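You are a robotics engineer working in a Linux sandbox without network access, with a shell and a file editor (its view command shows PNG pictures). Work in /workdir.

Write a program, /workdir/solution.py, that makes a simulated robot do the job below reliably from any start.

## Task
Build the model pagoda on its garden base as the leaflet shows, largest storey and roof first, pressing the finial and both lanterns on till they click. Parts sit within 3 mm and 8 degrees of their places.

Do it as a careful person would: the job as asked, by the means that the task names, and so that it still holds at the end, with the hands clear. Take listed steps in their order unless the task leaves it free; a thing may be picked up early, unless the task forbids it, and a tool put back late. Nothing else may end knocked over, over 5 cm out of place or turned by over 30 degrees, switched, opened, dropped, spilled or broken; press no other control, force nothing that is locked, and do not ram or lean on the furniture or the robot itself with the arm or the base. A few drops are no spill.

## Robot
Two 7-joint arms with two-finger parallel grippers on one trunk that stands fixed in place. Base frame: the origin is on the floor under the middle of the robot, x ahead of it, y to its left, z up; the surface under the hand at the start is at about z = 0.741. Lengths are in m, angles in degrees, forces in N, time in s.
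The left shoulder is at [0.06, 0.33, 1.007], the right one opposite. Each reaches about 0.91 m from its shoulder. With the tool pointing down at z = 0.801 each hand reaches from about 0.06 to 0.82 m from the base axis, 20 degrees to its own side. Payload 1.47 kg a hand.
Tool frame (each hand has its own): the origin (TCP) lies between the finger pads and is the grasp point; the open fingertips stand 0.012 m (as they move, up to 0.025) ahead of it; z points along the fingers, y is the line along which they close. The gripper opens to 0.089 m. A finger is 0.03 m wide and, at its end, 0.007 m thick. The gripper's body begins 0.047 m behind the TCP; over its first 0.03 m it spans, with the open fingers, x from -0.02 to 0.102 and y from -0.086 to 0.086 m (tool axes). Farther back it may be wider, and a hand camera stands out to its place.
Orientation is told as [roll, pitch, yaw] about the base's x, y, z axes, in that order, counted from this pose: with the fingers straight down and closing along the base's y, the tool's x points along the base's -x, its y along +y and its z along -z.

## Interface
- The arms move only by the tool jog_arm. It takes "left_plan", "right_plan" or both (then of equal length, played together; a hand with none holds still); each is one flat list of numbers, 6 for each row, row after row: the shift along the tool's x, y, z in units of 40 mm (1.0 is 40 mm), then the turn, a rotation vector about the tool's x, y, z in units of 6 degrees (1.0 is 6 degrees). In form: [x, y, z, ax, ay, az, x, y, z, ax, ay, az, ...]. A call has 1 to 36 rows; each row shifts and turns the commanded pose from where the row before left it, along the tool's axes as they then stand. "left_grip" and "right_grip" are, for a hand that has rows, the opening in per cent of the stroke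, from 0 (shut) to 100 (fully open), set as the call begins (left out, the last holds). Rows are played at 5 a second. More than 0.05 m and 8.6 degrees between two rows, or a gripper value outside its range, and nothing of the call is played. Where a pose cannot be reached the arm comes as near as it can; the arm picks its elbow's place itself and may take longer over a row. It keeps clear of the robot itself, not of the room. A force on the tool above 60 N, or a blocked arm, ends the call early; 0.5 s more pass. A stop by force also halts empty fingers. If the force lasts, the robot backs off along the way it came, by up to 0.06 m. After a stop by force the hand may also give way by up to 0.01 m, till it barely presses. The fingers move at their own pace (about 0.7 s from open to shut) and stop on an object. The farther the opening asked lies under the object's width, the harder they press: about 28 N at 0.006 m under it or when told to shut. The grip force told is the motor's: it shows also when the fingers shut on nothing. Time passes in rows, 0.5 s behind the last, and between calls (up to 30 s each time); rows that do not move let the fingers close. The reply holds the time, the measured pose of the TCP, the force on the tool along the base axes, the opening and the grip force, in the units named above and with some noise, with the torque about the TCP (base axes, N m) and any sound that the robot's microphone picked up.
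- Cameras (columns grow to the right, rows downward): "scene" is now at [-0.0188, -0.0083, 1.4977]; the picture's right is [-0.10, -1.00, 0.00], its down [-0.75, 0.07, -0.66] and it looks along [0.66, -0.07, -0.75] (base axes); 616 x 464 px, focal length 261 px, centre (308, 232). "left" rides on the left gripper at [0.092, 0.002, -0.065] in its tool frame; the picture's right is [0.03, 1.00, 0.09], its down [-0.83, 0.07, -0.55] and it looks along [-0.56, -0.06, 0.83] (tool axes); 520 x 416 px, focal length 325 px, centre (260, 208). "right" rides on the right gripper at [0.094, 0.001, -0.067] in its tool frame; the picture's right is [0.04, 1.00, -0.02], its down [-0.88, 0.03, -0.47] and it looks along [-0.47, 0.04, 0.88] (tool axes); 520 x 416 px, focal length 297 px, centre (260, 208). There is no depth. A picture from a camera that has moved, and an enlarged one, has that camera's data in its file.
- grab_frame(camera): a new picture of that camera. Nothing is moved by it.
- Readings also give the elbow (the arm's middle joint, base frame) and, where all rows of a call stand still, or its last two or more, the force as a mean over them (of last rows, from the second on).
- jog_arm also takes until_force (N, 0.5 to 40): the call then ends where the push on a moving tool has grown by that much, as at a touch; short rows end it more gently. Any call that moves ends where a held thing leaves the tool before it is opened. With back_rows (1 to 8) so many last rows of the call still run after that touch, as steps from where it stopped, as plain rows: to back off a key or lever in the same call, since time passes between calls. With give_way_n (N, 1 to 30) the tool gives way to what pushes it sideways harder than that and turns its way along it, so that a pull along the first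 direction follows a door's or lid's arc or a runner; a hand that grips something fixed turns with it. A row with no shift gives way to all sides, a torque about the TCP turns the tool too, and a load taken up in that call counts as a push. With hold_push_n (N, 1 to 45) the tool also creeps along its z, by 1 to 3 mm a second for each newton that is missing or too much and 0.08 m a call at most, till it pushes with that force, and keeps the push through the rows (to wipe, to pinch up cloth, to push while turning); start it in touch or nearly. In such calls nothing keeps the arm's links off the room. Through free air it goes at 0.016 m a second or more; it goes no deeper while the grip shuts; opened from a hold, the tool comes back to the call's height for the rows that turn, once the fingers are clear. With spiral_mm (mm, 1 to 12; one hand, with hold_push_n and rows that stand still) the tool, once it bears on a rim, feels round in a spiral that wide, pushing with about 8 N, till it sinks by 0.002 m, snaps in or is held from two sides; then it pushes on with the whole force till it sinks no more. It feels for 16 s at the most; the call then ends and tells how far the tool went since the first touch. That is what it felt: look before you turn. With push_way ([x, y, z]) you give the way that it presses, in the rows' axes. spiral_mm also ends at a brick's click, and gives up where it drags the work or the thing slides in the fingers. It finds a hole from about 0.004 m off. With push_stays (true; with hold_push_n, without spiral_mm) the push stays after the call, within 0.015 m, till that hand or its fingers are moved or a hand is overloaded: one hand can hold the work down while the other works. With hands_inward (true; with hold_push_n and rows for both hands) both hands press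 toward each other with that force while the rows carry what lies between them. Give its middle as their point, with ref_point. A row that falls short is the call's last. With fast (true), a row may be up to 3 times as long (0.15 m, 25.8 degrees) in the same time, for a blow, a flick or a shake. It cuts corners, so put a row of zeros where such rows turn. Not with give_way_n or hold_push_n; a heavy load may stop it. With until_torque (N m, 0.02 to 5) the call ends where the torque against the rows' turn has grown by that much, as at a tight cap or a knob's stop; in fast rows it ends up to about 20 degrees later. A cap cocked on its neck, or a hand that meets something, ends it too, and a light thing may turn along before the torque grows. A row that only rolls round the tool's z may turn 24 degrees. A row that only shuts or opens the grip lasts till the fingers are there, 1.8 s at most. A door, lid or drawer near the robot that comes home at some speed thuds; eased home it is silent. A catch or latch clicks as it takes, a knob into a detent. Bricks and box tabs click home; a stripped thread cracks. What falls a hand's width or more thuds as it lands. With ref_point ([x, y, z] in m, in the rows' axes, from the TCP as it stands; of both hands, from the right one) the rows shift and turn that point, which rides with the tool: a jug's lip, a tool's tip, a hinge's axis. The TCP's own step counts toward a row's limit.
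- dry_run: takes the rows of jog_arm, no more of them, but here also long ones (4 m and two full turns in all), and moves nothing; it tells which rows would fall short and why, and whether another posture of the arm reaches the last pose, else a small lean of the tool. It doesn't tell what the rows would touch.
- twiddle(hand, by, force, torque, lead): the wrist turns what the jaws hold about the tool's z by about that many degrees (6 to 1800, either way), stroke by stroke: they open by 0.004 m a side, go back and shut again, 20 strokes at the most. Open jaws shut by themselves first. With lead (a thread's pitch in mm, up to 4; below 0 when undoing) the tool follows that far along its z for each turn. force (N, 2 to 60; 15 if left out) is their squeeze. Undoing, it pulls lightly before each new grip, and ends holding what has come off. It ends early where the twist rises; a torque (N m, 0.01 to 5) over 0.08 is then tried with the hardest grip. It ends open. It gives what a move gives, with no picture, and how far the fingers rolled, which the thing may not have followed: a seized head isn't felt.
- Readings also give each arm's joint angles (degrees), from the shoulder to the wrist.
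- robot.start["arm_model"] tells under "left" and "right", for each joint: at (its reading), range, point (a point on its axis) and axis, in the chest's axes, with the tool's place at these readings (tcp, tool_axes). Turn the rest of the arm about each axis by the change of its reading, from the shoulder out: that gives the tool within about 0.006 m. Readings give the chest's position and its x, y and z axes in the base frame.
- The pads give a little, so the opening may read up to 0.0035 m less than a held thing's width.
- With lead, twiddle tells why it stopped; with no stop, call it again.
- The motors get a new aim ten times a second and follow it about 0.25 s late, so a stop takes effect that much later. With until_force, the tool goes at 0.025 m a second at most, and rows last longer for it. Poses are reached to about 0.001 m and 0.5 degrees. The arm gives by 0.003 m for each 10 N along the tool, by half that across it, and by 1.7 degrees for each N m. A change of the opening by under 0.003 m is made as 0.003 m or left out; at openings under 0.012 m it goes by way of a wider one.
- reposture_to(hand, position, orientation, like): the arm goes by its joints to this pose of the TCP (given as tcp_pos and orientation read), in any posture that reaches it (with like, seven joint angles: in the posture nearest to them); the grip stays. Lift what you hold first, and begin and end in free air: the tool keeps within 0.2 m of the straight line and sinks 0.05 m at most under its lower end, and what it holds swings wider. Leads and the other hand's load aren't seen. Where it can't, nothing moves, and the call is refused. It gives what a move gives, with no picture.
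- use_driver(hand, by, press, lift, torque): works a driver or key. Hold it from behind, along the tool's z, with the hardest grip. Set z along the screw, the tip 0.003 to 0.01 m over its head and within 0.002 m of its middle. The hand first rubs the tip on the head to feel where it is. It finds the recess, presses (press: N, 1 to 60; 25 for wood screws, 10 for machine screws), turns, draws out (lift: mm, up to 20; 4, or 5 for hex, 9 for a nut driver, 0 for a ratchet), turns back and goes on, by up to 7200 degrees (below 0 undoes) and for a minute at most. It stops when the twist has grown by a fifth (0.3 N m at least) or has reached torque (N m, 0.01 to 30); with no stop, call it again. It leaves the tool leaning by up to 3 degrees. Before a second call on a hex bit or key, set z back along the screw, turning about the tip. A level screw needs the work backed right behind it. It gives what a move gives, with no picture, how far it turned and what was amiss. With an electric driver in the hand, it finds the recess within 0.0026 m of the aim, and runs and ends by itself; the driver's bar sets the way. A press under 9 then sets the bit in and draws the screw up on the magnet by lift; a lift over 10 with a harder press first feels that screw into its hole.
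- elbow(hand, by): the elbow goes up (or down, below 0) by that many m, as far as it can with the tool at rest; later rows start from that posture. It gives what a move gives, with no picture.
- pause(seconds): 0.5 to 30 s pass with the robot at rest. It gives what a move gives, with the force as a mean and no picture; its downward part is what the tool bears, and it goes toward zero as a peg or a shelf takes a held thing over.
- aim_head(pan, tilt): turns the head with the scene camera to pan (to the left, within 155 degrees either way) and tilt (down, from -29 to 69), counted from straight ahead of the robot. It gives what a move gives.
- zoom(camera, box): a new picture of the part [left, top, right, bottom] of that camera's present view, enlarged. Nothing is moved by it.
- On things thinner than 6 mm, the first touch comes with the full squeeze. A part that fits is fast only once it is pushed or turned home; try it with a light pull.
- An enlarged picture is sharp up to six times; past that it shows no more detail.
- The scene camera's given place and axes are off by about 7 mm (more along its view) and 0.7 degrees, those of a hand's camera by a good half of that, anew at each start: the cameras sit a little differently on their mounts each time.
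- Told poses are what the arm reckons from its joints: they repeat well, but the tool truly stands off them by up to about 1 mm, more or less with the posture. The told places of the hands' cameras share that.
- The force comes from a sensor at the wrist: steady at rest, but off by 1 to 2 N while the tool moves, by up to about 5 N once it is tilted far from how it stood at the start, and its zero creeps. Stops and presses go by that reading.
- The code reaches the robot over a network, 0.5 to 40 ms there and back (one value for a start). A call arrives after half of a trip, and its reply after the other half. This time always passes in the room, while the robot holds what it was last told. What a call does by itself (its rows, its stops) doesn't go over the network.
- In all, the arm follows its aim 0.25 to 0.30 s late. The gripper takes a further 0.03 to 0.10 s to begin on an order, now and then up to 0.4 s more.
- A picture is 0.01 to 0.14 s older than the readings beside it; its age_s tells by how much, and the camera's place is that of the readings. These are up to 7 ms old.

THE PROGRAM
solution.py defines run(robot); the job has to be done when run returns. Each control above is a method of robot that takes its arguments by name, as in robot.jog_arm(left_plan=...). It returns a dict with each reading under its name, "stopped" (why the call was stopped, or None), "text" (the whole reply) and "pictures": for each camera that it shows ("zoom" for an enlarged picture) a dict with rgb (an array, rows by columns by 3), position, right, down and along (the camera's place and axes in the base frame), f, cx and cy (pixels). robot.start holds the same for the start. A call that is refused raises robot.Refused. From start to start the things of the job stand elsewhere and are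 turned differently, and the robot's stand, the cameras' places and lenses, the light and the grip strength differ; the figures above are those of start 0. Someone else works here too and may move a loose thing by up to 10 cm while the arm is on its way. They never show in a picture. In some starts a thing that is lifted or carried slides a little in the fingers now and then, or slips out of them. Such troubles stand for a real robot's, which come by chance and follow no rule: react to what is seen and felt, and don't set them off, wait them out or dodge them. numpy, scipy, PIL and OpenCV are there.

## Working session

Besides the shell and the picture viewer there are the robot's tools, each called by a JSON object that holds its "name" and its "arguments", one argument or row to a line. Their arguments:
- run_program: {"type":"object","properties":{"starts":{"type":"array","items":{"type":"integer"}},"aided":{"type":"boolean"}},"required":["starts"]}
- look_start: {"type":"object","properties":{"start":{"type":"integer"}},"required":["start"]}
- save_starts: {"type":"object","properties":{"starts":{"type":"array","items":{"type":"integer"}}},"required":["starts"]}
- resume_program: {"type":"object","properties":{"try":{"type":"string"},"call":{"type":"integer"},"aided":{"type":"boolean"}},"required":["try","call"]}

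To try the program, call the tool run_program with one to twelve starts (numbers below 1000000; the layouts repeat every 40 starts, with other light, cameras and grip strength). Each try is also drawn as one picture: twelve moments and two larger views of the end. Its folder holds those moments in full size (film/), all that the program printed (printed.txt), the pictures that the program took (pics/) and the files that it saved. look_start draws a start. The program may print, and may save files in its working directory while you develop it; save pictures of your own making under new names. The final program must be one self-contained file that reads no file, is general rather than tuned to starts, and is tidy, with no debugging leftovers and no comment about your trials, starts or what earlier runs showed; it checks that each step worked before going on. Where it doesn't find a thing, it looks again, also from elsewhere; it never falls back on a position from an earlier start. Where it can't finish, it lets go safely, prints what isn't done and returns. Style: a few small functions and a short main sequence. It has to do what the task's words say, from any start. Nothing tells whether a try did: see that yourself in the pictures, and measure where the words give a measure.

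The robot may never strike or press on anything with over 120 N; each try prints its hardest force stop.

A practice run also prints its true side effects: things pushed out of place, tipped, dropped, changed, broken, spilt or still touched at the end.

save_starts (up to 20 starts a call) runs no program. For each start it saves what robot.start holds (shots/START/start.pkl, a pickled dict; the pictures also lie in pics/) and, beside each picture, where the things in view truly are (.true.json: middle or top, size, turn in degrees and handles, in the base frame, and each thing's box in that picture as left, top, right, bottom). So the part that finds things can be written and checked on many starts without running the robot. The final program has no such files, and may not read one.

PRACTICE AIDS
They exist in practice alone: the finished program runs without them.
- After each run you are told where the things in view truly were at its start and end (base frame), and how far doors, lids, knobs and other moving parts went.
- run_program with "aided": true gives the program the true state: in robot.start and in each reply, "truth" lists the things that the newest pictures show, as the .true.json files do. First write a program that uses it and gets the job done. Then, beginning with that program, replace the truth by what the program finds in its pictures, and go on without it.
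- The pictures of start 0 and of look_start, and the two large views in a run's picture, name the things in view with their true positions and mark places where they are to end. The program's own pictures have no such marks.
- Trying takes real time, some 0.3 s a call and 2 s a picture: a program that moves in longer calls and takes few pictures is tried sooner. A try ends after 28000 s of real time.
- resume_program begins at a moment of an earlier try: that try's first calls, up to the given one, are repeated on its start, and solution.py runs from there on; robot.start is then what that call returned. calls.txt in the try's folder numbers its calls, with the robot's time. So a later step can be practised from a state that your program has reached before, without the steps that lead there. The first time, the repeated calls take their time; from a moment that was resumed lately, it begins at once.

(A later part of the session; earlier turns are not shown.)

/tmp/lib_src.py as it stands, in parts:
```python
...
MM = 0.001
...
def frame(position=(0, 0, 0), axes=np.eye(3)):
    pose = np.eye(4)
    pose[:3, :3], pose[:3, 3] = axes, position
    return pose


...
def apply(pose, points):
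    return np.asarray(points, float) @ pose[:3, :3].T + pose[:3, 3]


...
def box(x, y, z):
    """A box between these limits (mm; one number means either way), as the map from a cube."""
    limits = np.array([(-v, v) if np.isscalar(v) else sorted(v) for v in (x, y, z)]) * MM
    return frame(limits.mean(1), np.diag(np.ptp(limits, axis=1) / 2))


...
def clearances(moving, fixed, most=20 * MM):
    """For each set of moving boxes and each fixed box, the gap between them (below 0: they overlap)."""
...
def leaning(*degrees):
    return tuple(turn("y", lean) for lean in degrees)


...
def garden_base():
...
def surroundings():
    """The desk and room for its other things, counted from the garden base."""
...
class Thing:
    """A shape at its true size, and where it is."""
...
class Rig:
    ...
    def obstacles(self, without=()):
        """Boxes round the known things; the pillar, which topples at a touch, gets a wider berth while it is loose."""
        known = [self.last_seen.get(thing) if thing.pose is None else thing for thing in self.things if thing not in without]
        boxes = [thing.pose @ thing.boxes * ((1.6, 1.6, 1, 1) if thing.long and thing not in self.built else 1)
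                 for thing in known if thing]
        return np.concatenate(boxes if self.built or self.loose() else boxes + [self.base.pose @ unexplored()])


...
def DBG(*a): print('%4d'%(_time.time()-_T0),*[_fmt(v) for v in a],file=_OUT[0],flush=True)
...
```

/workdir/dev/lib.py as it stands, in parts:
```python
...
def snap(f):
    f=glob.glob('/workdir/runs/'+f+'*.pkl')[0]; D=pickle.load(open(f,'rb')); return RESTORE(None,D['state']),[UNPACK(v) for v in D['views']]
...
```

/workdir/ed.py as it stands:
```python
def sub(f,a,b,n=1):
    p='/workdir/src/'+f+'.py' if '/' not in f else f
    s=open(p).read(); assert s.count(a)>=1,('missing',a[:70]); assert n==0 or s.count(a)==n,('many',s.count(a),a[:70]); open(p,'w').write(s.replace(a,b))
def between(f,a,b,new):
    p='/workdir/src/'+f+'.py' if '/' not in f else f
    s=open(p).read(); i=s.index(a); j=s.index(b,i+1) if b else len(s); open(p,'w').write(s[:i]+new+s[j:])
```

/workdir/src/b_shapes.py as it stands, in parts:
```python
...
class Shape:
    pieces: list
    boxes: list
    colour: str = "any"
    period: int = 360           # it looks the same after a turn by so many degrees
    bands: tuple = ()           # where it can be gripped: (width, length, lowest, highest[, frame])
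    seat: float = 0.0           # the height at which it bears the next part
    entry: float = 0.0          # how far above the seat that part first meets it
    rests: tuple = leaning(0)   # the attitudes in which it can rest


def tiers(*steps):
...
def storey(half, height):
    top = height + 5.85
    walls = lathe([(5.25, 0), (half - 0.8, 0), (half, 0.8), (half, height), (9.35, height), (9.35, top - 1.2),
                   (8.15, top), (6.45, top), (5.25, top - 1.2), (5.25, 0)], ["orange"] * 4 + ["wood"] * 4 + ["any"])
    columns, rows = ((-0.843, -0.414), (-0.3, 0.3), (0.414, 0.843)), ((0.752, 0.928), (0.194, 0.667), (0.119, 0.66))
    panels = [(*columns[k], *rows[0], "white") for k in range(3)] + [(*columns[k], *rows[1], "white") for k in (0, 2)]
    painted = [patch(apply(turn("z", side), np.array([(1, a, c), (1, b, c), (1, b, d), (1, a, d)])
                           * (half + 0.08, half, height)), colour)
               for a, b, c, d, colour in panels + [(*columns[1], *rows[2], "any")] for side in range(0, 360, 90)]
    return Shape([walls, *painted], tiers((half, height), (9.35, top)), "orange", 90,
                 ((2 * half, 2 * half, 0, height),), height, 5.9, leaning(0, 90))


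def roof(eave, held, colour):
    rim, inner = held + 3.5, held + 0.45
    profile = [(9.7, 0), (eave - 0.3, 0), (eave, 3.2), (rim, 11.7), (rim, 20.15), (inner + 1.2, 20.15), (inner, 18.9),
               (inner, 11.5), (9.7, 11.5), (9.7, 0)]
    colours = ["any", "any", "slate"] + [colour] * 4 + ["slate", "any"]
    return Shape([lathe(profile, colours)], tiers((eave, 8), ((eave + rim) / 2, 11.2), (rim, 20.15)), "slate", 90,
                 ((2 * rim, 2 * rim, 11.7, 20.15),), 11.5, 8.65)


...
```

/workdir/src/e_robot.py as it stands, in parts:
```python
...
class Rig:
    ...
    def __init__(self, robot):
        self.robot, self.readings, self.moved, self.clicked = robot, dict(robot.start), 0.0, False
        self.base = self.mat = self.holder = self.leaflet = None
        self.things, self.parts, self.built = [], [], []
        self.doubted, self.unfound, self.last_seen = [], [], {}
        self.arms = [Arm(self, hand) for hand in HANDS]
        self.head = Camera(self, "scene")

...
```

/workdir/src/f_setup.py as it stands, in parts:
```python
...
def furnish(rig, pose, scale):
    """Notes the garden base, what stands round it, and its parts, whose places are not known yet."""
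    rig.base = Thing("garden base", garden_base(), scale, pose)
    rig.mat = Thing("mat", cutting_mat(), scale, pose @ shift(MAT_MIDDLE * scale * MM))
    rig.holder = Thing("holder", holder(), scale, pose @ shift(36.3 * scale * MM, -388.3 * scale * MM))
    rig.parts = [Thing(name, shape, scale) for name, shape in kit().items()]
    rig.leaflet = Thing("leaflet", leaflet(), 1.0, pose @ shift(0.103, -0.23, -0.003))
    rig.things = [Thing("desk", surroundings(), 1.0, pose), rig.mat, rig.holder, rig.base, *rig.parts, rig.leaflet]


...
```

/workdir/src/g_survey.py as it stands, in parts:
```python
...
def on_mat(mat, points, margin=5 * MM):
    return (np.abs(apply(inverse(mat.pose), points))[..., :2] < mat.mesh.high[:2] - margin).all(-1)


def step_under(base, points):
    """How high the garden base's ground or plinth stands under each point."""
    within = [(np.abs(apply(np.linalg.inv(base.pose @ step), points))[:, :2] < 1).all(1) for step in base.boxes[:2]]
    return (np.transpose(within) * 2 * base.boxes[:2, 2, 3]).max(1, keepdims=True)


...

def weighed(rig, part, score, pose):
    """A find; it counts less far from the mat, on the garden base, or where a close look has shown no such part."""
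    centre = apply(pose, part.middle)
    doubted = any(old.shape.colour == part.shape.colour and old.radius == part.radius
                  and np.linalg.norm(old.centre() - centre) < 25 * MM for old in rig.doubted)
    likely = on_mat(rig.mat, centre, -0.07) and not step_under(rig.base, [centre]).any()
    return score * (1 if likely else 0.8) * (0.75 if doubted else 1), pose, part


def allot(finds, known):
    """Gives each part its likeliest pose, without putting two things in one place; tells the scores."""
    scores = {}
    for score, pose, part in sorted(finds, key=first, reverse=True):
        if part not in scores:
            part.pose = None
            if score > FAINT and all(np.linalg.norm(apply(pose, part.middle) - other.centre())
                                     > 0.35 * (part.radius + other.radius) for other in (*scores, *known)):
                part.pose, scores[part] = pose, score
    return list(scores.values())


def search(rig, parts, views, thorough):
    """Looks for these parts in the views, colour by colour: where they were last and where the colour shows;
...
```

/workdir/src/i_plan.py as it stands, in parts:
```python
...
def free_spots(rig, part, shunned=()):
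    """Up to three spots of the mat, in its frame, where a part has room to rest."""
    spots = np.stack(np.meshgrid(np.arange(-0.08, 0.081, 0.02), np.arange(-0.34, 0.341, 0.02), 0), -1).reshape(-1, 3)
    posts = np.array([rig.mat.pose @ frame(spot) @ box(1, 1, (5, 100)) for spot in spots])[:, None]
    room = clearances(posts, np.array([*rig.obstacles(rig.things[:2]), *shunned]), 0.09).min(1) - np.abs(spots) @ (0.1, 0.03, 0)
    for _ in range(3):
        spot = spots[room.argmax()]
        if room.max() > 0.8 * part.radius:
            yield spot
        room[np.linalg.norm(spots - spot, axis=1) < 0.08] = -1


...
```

View /workdir/pics/m.png

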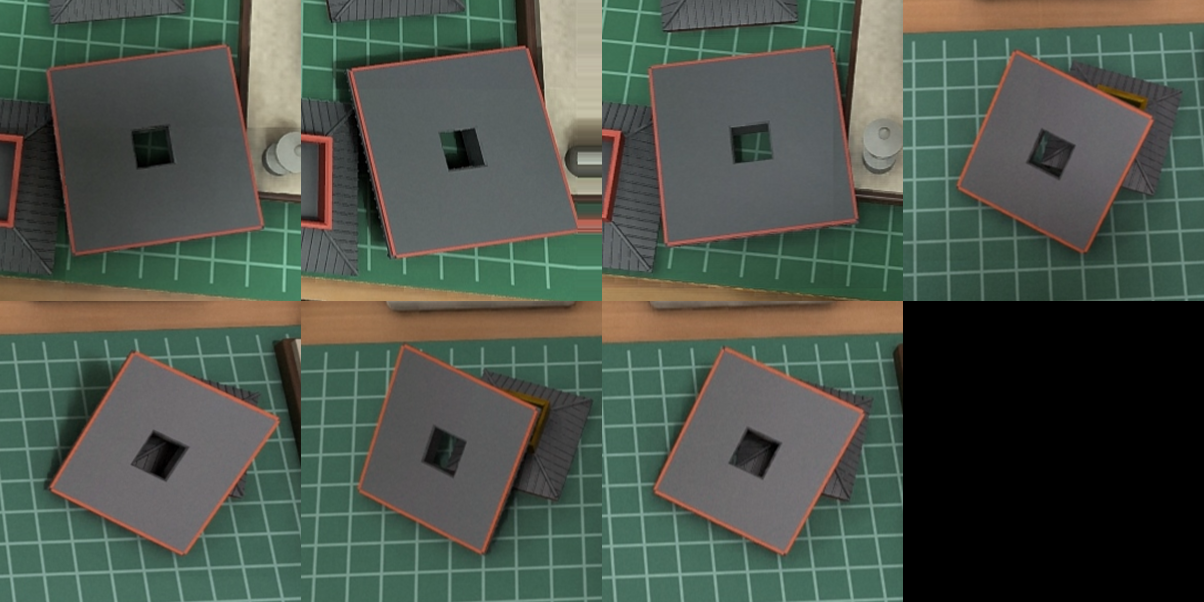

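```bash
cd /workdir && sed -n 45,100p src/d_kinematics.py | grep -n -A22 "def fingertips"; PYTHONPATH=. python3 - <<'E'
from ed import *
sub('b_shapes','''    profile = [(9.7, 0), (eave - 0.3, 0), (eave, 3.2), (rim, 11.7), (rim, 20.15), (inner + 1.2, 20.15), (inner, 18.9),
               (inner, 11.5), (9.7, 11.5), (9.7, 0)]
    colours = ["any", "any", "slate"] + [colour] * 4 + ["slate", "any"]''','''    profile = [(9.7, 0), (eave - 0.3, 0), (eave, 3.2), (rim, 11.7), (rim, 20.15), (inner + 1.2, 20.15), (inner, 18.9),
               (inner, 11.5), (9.7, 11.5), (9.7, 0)]
    colours = ["stone", "any", "slate"] + [colour] * 4 + ["slate", "any"]''')
sub('b_shapes','''((2 * rim, 2 * rim, 11.7, 20.15),), 11.5, 8.65)''','''((2 * rim, 2 * rim, 11.7, 20.15),), 11.5, 8.65, leaning(0, 180), hole=9.7)''')
sub('b_shapes','height, 5.9, leaning(0, 90))','height, 5.9, leaning(0, 90, 180))')
sub('b_shapes','''    rests: tuple = leaning(0)   # the attitudes in which it can rest
''','''    rests: tuple = leaning(0)   # the attitudes in which it can rest
    hole: float = 0.0           # half the width of a hole in its underside that takes a finger's corner
''')
between('g_survey','def weighed(','def allot(','''def weighed(rig, part, score, pose):
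    """A find; it counts less far from the mat, on the garden base, within another thing's room,
    or where a close look has shown no such part."""
    centre, core = apply(pose, part.middle), 0.2 * min(part.radius, 0.07) / MM
    taken = np.concatenate([thing.pose @ thing.boxes for thing in (rig.desk, rig.leaflet, *rig.built)])
    clashes = clearances((frame(centre) @ box(core, core, 1))[None, None], taken).min() < 0
    doubted = any(old.shape.colour == part.shape.colour and old.radius == part.radius
                  and np.linalg.norm(old.centre() - centre) < 25 * MM for old in rig.doubted)
    likely = on_mat(rig.mat, centre, -0.07) and not step_under(rig.base, [centre]).any()
    return score * (1 if likely else 0.8) * (0.7 if clashes else 1) * (0.75 if doubted else 1), pose, part


''')
sub('f_setup','''    rig.things = [Thing("desk", surroundings(), 1.0, pose), rig.mat,''','''    rig.things = [rig.desk, rig.mat,''')
sub('f_setup','''    rig.base = Thing("garden base", garden_base(), scale, pose)
''','''    rig.desk = Thing("desk", surroundings(), 1.0, pose)
    rig.base = Thing("garden base", garden_base(), scale, pose)
''')
sub('e_robot','self.base = self.mat = self.holder = self.leaflet = None','self.desk = self.base = self.mat = self.holder = self.leaflet = None')
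sub('i_plan','rig.obstacles(rig.things[:2])','rig.obstacles([rig.desk, rig.mat])')
E
grep -n "def between" -A6 ed.py; grep -c "def allot" src/g_survey.py
cd dev; cat > l4.py <<'E'
from lib import *
def test(fs,names,thorough):
    V=[]
    for f in fs: rig,v=snap(f); V+=v
    P=[p for p in rig.parts if p.name in names]
    for p in P: p.pose=None
    search(rig,P,V,thorough); DBG(fs,[p.pose for p in P])
test(['039_start18/s046'],['roof 1'],False)
test(['038_start7/s047'],['roof 3'],False)
test(['038_start7/s047','038_start7/s048'],['roof 3'],True)
E
python3 l4.py | cut -c1-150 | awk '!/seek/ || $NF>"[0.14]"'
```

```text
39:def fingertips(width):
40-    """How far the fingertips stand ahead of the TCP at this opening."""
41-    return np.sqrt(0.055 ** 2 - (width / 2 - 0.009) ** 2) - 0.03004
42-
43-
44-@functools.cache
45-def hand_boxes(width):
46-    """The fingers, gripper, camera and wrist in the tool frame."""
47-    y, tip = width / 2 / MM, fingertips(width) / MM
48-    finger = [(15.5, y, y + 7.2, tip - 41, tip), (8.5, y + 7, y + 13.5, tip - 41, tip - 6),
49-              (15, y + 1, y + 19, tip - 54, tip - 39), (12, y + 13, y + 34, -48, tip - 48),
50-              (13, y + 28, min(88, y + 50), -75, tip - 57)]
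51-    body = [box(24, 54, (-75, -45)), box(33, 55, (-115, -72)), box(46, 52, (-295, -112)),
52-            box((-62, -30), 24, (-124, -79)), box((72, 115), 19, (-104, -61)), box((30, 80), 9, (-132, -86))]
53-    return np.array([box(x, (side * a, side * b), (c, d)) for x, a, b, c, d in finger for side in (-1, 1)] + body)
4:def between(f,a,b,new):
5-    p='/workdir/src/'+f+'.py' if '/' not in f else f
6-    s=open(p).read(); i=s.index(a); j=s.index(b,i+1) if b else len(s); open(p,'w').write(s[:i]+new+s[j:])
1
   1   seek [584.90 202.56 743.58] [roof 1 <553.6 207.0 764.4 y-72.3 t179.9>] [0.57]
   1 [039_start18/s046] [<553.6 207.0 764.4 y-72.3 t179.9>]
   2   seek [637.42 146.55 750.80] [roof 3 <634.4 126.7 769.9 y55.6 t179.9>] [0.34]
   5   seek [486.48 -14.21 750.84] [roof 3 <533.5 -7.9 770.1 y85.4 t180.0>] [0.17]
   5 [038_start7/s047] [<634.4 126.7 769.9 y55.6 t179.9>]
   7   seek [641.57 148.23 750.80] [roof 3 <634.8 127.8 770.2 y147.5 t180.0>] [0.36]
  17   seek [543.69 -90.89 750.87] [roof 3 <578.0 -63.2 781.5 y175.5 t179.8>] [0.17]
  27   seek [553.02 28.75 750.83] [roof 3 <579.9 -10.7 782.1 y175.6 t180.0>] [0.15]
  29   seek [567.62 -92.75 750.87] [roof 3 <577.9 -67.6 783.7 y-6.2 t180.0>] [0.15]
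  48   seek [597.14 -22.83 750.85] [roof 3 <579.1 1.7 783.5 y-6.3 t180.0>] [0.15]
  50   seek [599.01 1.09 750.84] [roof 3 <640.1 -14.2 794.5 y-90.9 t180.0>] [0.18]
  55   seek [615.48 -96.48 750.88] [roof 3 <577.8 -66.2 781.4 y175.4 t179.8>] [0.16]
  61   seek [621.07 -24.70 750.85] [roof 3 <579.2 1.8 783.4 y83.7 t180.0>] [0.15]
  64   seek [622.93 -0.77 750.85] [roof 3 <640.3 -13.3 794.2 y-0.2 t180.0>] [0.18]
  66   seek [624.80 23.16 750.84] [roof 3 <639.2 -14.3 794.5 y-0.8 t180.0>] [0.18]
  71   seek [641.27 -74.42 750.87] [roof 3 <637.7 -35.8 795.5 y85.7 t179.9>] [0.17]
  74   seek [643.13 -50.49 750.87] [roof 3 <644.5 -73.5 783.7 y-95.5 t179.9>] [0.21]
  76   seek [645.00 -26.56 750.86] [roof 3 <640.1 -12.5 794.6 y179.2 t180.0>] [0.17]
  78   seek [646.86 -2.63 750.85] [roof 3 <639.7 -14.1 794.6 y89.6 t180.0>] [0.17]
  81   seek [648.73 21.29 750.84] [roof 3 <639.3 -28.0 794.7 y177.4 t180.0>] [0.16]
  90   seek [668.93 -28.43 750.86] [roof 3 <638.6 -26.3 794.6 y-89.4 t180.0>] [0.17]
  92   seek [670.79 -4.50 750.85] [roof 3 <639.9 -13.7 794.6 y-90.1 t180.0>] [0.18]
  94   seek [672.65 19.43 750.84] [roof 3 <640.1 -14.2 794.4 y-91.0 t180.0>] [0.18]
 104   seek [694.72 -6.36 750.86] [roof 3 <649.0 1.4 781.9 y173.7 t179.8>] [0.18]
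 108   askew roof 3 0.532 <632.0 128.1 778.1 y144.9 t150.2>
 108 [038_start7/s047 038_start7/s048] [<632.0 128.1 778.1 y144.9 t150.2>]
```

```bash
cd /workdir && ls && wc -l src/*.py && cat src/a_geometry.py src/b_shapes.py
```

```text
bak
build.py
data
dev
ed.py
lg.py
mk.py
mont.py
pics
runs
shots
sm.sh
solution.py
src
start0
tab.py
tab2.py
   162 src/a_geometry.py
   176 src/b_shapes.py
   187 src/c_vision.py
    99 src/c_vmatch.py
    97 src/d_kinematics.py
   266 src/e_robot.py
   155 src/f_setup.py
   178 src/g_survey.py
    99 src/h_look.py
   181 src/i_plan.py
   131 src/i_rescue.py
   272 src/j_act.py
   133 src/k_main.py
  2136 total
import contextlib
import copy
import functools
import heapq
import itertools
from dataclasses import dataclass, replace

import cv2
import numpy as np
from scipy.spatial.transform import Rotation

MM = 0.001
UP = np.array([0.0, 0.0, 1.0])
HANDS = ("left", "right")
OPEN = 0.089


class Trouble(Exception):
    """A step did not work."""


# ---------------------------------------------------------------- poses (4 x 4 matrices)

def first(items):
    return items[0]


def unit(v):
    v = np.asarray(v, float)
    return v / np.maximum(np.linalg.norm(v, axis=-1, keepdims=True), 1e-12)


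def frame(position=(0, 0, 0), axes=np.eye(3)):
    pose = np.eye(4)
    pose[:3, :3], pose[:3, 3] = axes, position
    return pose


def shift(x=0.0, y=0.0, z=0.0):
    return frame((x, y, z))


def turn(axis, degrees):
    i, j = {"x": (1, 2), "y": (2, 0), "z": (0, 1)}[axis]
    pose, angle = np.eye(4), np.radians(degrees)
    pose[i, i] = pose[j, j] = np.cos(angle)
    pose[j, i], pose[i, j] = np.sin(angle), -np.sin(angle)
    return pose


def twist(v):
    """The pose given by a shift and a rotation vector."""
    return frame(v[:3], Rotation.from_rotvec(v[3:6]).as_matrix())


def untwist(pose):
    return np.r_[pose[:3, 3], Rotation.from_matrix(pose[:3, :3]).as_rotvec()]


def inverse(pose):
    return frame(-pose[:3, :3].T @ pose[:3, 3], pose[:3, :3].T)


def apply(pose, points):
    return np.asarray(points, float) @ pose[:3, :3].T + pose[:3, 3]


def blend(a, b, share):
    return a @ twist(untwist(inverse(a) @ b) * share)


def apart(a, b):
    """Distance and angle between two poses."""
    v = untwist(inverse(a) @ b)
    return np.linalg.norm(v[:3]), np.degrees(np.linalg.norm(v[3:]))


def angle(a, b):
    return np.degrees(np.arccos(np.clip(unit(a) @ unit(b), -1, 1)))


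def bearing(v):
    return np.degrees(np.arctan2(v[1], v[0]))


def level(pose):
    return frame(pose[:3, 3]) @ turn("z", bearing(pose[:3, 0]))


def wrap(degrees, period=360.0):
    return (degrees + period / 2) % period - period / 2


# ---------------------------------------------------------------- meshes for seeing, boxes for keeping clear

class Mesh:
    """Coloured quadrilaterals with the edges between them; 'plain' faces only hide things."""

    def __init__(self, pieces, mm):
        points, faces, self.colours, lined = [], [], [], []
        for piece_points, piece_faces, colours, plain in pieces:
            faces += [[i + len(points) for i in face] for face in piece_faces]
            points += list(piece_points)
            self.colours += colours
            lined += [not plain] * len(piece_faces)
        self.points, self.faces = np.array(points, float) * mm, np.array(faces)
        self.colours = np.array(self.colours)
        corners = self.points[self.faces]
        self.normals = unit(np.cross(corners[:, 2] - corners[:, 0], corners[:, 3] - corners[:, 1]))
        shared = {}
        for k in np.flatnonzero(lined):
            for i, j in zip(faces[k], np.roll(faces[k], 1)):
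                if np.abs(self.points[i] - self.points[j]).max() > 1e-7:
                    shared.setdefault((min(i, j), max(i, j)), []).append(k)
        self.edges = np.array(list(shared)).reshape(-1, 2).astype(int)
        self.sides = np.array([(k[0], k[-1]) for k in shared.values()]).reshape(-1, 2).astype(int)
        a, b = self.sides.T
        self.border = a == b
        self.sharp = ((self.normals[a] * self.normals[b]).sum(1) < 0.8) | (self.colours[a] != self.colours[b])
        self.low, self.high = self.points.min(0), self.points.max(0)


def lathe(profile, colours, sides=4, at=(0, 0), stretch=0.0):
    """Sweeps (radius, height) pairs round a square or a circle, which may be stretched along x."""
    phase = (np.arange(sides) + 0.5) * 2 * np.pi / sides
    ring = np.c_[np.cos(phase), np.sin(phase)] * (2 ** 0.5 if sides == 4 else 1.002)
    points = [(at[0] + r * x + stretch * np.sign(x), at[1] + r * y, z) for r, z in profile for x, y in ring]
    faces = [[k * sides + i, k * sides + (i + 1) % sides, (k + 1) * sides + (i + 1) % sides, (k + 1) * sides + i]
             for k in range(len(profile) - 1) for i in range(sides)]
    return points, faces, list(np.repeat(np.broadcast_to(colours, len(profile) - 1), sides)), False


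def patch(corners, colour, plain=False):
    return corners, [[0, 1, 2, 3]], [colour], plain


def box(x, y, z):
    """A box between these limits (mm; one number means either way), as the map from a cube."""
    limits = np.array([(-v, v) if np.isscalar(v) else sorted(v) for v in (x, y, z)]) * MM
    return frame(limits.mean(1), np.diag(np.ptp(limits, axis=1) / 2))


def box_faces(boxes):
    points, faces = lathe([(1, -1), (1, 1)], "any")[:2]
    cube = np.array(points)[faces + [[3, 2, 1, 0], [4, 5, 6, 7]]]
    return np.concatenate([apply(one, cube) for one in boxes])


def clearances(moving, fixed, most=20 * MM):
    """For each set of moving boxes and each fixed box, the gap between them (below 0: they overlap)."""
    if len(moving) > 200:
        return np.concatenate([clearances(half, fixed, most) for half in np.array_split(moving, 2)])
    offsets = moving[:, :, None, :3, 3] - fixed[:, :3, 3]
    spans = np.abs(moving[..., :3, :3]).sum(-1)[:, :, None] + np.abs(fixed[:, :3, :3]).sum(-1)
    k, a, b = np.nonzero((np.abs(offsets) - spans < most).all(-1))
    edges = np.concatenate([moving[k, a, :3, :3], fixed[b, :3, :3]], 2)
    ways = unit(edges.transpose(0, 2, 1))
    ways = np.concatenate([ways, unit(np.cross(ways[:, :3, None], ways[:, None, 3:]).reshape(-1, 9, 3) + 1e-9)], 1)
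    gaps = np.abs(ways @ offsets[k, a, b, :, None])[..., 0] - np.abs(ways @ edges).sum(2)
    result = np.full((len(moving), len(fixed)), most)
    np.minimum.at(result, (k, b), gaps.max(1))
    return result
# ---------------------------------------------------------------- the kit (mm at nominal size, from each foot up)

ROUND = 30


def leaning(*degrees):
    return tuple(turn("y", lean) for lean in degrees)


@dataclass
class Shape:
    pieces: list
    boxes: list
    colour: str = "any"
    period: int = 360           # it looks the same after a turn by so many degrees
    bands: tuple = ()           # where it can be gripped: (width, length, lowest, highest[, frame])
    seat: float = 0.0           # the height at which it bears the next part
    entry: float = 0.0          # how far above the seat that part first meets it
    rests: tuple = leaning(0)   # the attitudes in which it can rest
    hole: float = 0.0           # half the width of a hole in its underside that takes a finger's corner


def tiers(*steps):
    """Stacked square boxes, each given by its half width and its top."""
    return [box(half, half, (low, high)) for (half, high), (_, low) in zip(steps, ((0, 0),) + steps)]


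def storey(half, height):
    top = height + 5.85
    walls = lathe([(5.25, 0), (half - 0.8, 0), (half, 0.8), (half, height), (9.35, height), (9.35, top - 1.2),
                   (8.15, top), (6.45, top), (5.25, top - 1.2), (5.25, 0)], ["orange"] * 4 + ["wood"] * 4 + ["any"])
    columns, rows = ((-0.843, -0.414), (-0.3, 0.3), (0.414, 0.843)), ((0.752, 0.928), (0.194, 0.667), (0.119, 0.66))
    panels = [(*columns[k], *rows[0], "white") for k in range(3)] + [(*columns[k], *rows[1], "white") for k in (0, 2)]
    painted = [patch(apply(turn("z", side), np.array([(1, a, c), (1, b, c), (1, b, d), (1, a, d)])
                           * (half + 0.08, half, height)), colour)
               for a, b, c, d, colour in panels + [(*columns[1], *rows[2], "any")] for side in range(0, 360, 90)]
    return Shape([walls, *painted], tiers((half, height), (9.35, top)), "orange", 90,
                 ((2 * half, 2 * half, 0, height),), height, 5.9, leaning(0, 90, 180))


def roof(eave, held, colour):
    rim, inner = held + 3.5, held + 0.45
    profile = [(9.7, 0), (eave - 0.3, 0), (eave, 3.2), (rim, 11.7), (rim, 20.15), (inner + 1.2, 20.15), (inner, 18.9),
               (inner, 11.5), (9.7, 11.5), (9.7, 0)]
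    colours = ["stone", "any", "slate"] + [colour] * 4 + ["slate", "any"]
    return Shape([lathe(profile, colours)], tiers((eave, 8), ((eave + rim) / 2, 11.2), (rim, 20.15)), "slate", 90,
                 ((2 * rim, 2 * rim, 11.7, 20.15),), 11.5, 8.65, leaning(0, 180), hole=9.7)


def stair():
    side = [(10.56, 0.8), (-10.56, 0.8), (-10.56, 5.7), (-5.25, 5.7), (-5.25, 9.6), (0, 9.6), (0, 13.4), (10.56, 13.4)]
    steps = ([(x, y, z) for x, z in side for y in (-14.4, 14.4)],
             [[i + 1, i, (i + 2) % 16, (i + 3) % 16] for i in range(0, 16, 2)], ["stone"] * 8, False)
    flanks = [patch([(a, 14.4 * s, 0), (b, 14.4 * s, 0), (b, 14.4 * s, z), (a, 14.4 * s, z)][::-s], "stone", True)
              for s in (-1, 1) for (a, z), (b, _) in zip(side[2::2], side[3::2])]
    return Shape([steps, *flanks], [box(10.6, 14.4, (0, 13.4))], "stone", 360,
                 ((28.8, 16, 0, 11), (21.1, 28, 1, 5.7, turn("z", 90))),
                 rests=(*leaning(0, 90, 180, 216), turn("x", 90), turn("x", -90)))


def lantern():
    profile = [(3.1, 0), (8.65, 0), (8.65, 7.7), (4.3, 9.6), (4.3, 16.3), (7.7, 18.25), (7.7, 20.2), (5.8, 20.2),
               (5.8, 26.85), (10.1, 26.85), (10.1, 28.35), (2.9, 32.65), (2.9, 34.55), (0.55, 37.5), (0, 37.5)]
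    return Shape([lathe(profile, ["stone"] * 7 + ["any"] + ["stone"] * 6, 20)], tiers((9.2, 31), (3, 37.5)),
                 "stone", ROUND, ((20.2, 0, 26, 29), (17.3, 0, 0, 7.7)), rests=leaning(0, 86))


def block():
    profile = [(4, 0), (10.75, 0), (11.52, 0.8), (11.52, 11.55), (2.8, 11.55), (2.8, 1.1), (4, 0)]
    return Shape([lathe(profile, "gold")], tiers((11.52, 11.55)), "gold", 90, ((23.05, 23, 0, 11.5),), 11.55,
                 rests=leaning(0, 90))


def ringed_spire():
    profile = [(2.8, 0), (8.65, 0), (8.65, 1.9), (4.5, 5.75), (4.5, 8), (7.85, 8), (7.85, 9.45), (6.3, 34.9),
               (6.3, 36.3), (4.5, 36.3), (4.5, 38.4), (2.8, 38.4), (2.8, 0)]
    colours = ["gold"] * 5 + ["any", "gold", "any"] + ["gold"] * 3 + ["any"]
    return Shape([lathe(profile, colours, 20)], tiers((8.65, 5), (7.4, 30), (6.2, 36.3), (4.5, 38.4)), "gold", ROUND,
                 ((14.4, 0, 8, 36),), 38.4, rests=leaning(0, 94))


def finial():
    profile = [(2.8, 0), (6.7, 0), (6.7, 8.65), (3.85, 10.55), (6.5, 14.4), (5.75, 18.25), (3.2, 21.2), (0.6, 24), (0, 24)]
    return Shape([lathe(profile, "gold", 20)], tiers((6.7, 20), (4, 24)), "gold", ROUND, ((13.4, 0, 0, 8.65),), rests=leaning(0, 92))


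def pillar():
    profile = [(0, 0), (3.6, 0), (4.8, 1.5), (4.8, 202.8), (2.4, 202.8), (2.4, 262.4), (1.1, 263.9), (0, 263.9)]
    return Shape([lathe(profile, ["wood"] * 4 + ["gold"] * 3, 20)], tiers((4.8, 202.8), (2.4, 263.9)), "gold", ROUND,
                 ((4.8, 0, 225, 262),), rests=leaning(0, 90))


def holder():
    return Shape([lathe([(19, 0), (19, 28), (5.6, 28), (5.6, 0)], "wood")], [box(20, 22, (0, 28))], "wood", 90)


def garden_base():
    rounding = [(67.3 + 1.9 * np.cos(a), 8.3 + 1.9 * np.sin(a)) for a in np.radians([0, 30, 60, 90])]
    ground = lathe([(69.2, 1.5), *rounding, (65.25, 10.2), (65.25, 13.44), (0, 13.44)], ["any"] * 6 + ["gravel"],
                   at=(-21.1, 0), stretch=12.45)
    plinth = lathe([(36.46, 13.44), (36.46, 24.96), (29.76, 24.96), (29.76, 28.85), (26.5, 28.85), (25.45, 27.85),
                    (25.45, 24.96), (6.5, 24.96), (5.24, 23.75), (5.24, 13.44)], ["stone"] * 8 + ["any"])
    pegs = [lathe([(2.82, 13.44), (2.82, 18.25), (1.8, 19.2), (0, 19.2)], "any", 16, (-81.5, y)) for y in (-48, 48)]
    recess = patch([(-58.65, -14.9, 13.5), (-35, -14.9, 13.5), (-35, 14.9, 13.5), (-58.65, 14.9, 13.5)], "any")
    boxes = [box((-102.5, 60.3), 69, (0, 13.44)), box(36.5, 36.5, (0, 25)), box(30, 30, (0, 28.9)),
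             box((-85, -78), (45, 51), (0, 19.2)), box((-85, -78), (-51, -45), (0, 19.2))]
    return Shape([ground, plinth, *pegs, recess], boxes, "gravel", 360, (), 24.96, 3.9)


def cutting_mat():
    top = patch([(-114, -421, 0), (114, -421, 0), (114, 421, 0), (-114, 421, 0)], "any")
    return Shape([top], [box(114.5, 424, (-50, 0))])


def leaflet():
    sheet = patch(apply(turn("y", 30), [(0, -210, 0), (0, -210, 297), (0, 210, 297), (0, 210, 0)]), "gravel")
    return Shape([sheet], [turn("y", 29.5) @ box((1.5, 150), 213, (-20, 305))], "gravel")


def surroundings():
    """The desk and room for its other things, counted from the garden base."""
    boxes = [box((-200, 460), 900, (-700, -7)), box((-460, -200), 900, (-700, -35)),
             box((100, 190), (-60, 900), (-7, 22)), box((190, 460), 900, (-7, 150)), box((390, 460), 900, (0, 900)),
             box((-45, 90), (475, 900), (-7, 80)), box((-30, 80), (500, 900), (-7, 115)),
             box((-140, 190), (-900, -550), (-7, 40)),
             box((-460, 460), (-900, -780), (-700, 900)), box((-200, 460), (-900, -630), (220, 900))]
    return Shape([patch([(-200, -900, -7), (460, -900, -7), (460, 900, -7), (-200, 900, -7)], "any")], boxes)


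def unexplored():
    """Room for the loose parts and the leaflet while nothing has been found."""
    return np.array([box(200, 550, (0, 55)), box((-10, 90), (-440, -330), (0, 290)),
                     shift(0.1) @ turn("y", 28) @ box((0, 150), (-510, -10), (0, 310))])


def kit():
    """The parts in the leaflet's order."""
    halves, heights = (24.96, 22.56, 20.16, 17.76, 15.36, 11.52), (32.64, 25.92, 25.92, 25.92, 25.92)
    shapes = {"left lantern": lantern(), "right lantern": lantern(), "stair": stair()}
    for k in range(5):
        shapes[f"storey {k + 1}"] = storey(halves[k], heights[k])
        shapes[f"roof {k + 1}"] = roof(49.9 - 3.84 * k, halves[k + 1], "red" if k < 4 else "gold")
    return {**shapes, "pillar": pillar(), "spire block": block(), "ringed spire": ringed_spire(), "finial": finial()}


class Thing:
    """A shape at its true size, and where it is."""

    def __init__(self, name, shape, scale=1.0, pose=None):
        self.name, self.shape, self.pose, self.mm = name, shape, pose, scale * MM
        self.mesh = Mesh(shape.pieces, self.mm)
        self.boxes = np.diag([scale, scale, scale, 1]) @ np.array(shape.boxes)
        self.middle = (self.mesh.low + self.mesh.high) / 2
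        self.radius = np.linalg.norm(self.mesh.points - self.middle, axis=1).max()
        self.long = bool(self.mesh.high[2] > 10 * self.mesh.high[1])

    def centre(self):
        return apply(self.pose, self.middle)

    def points(self):
        return apply(self.pose, self.mesh.points)

    def faces(self):
        return self.points()[self.mesh.faces]

    def top(self):
        return apply(self.pose, UP * self.mesh.high)

    def handle(self):
        """Centre and radius of the thing, or of its upper end if it is long."""
        return (self.top() - 0.035 * self.pose[:3, 2], 0.04) if self.long else (self.centre(), self.radius)

    def at(self, pose):
        twin = copy.copy(self)
        twin.pose = pose
        return twin
```

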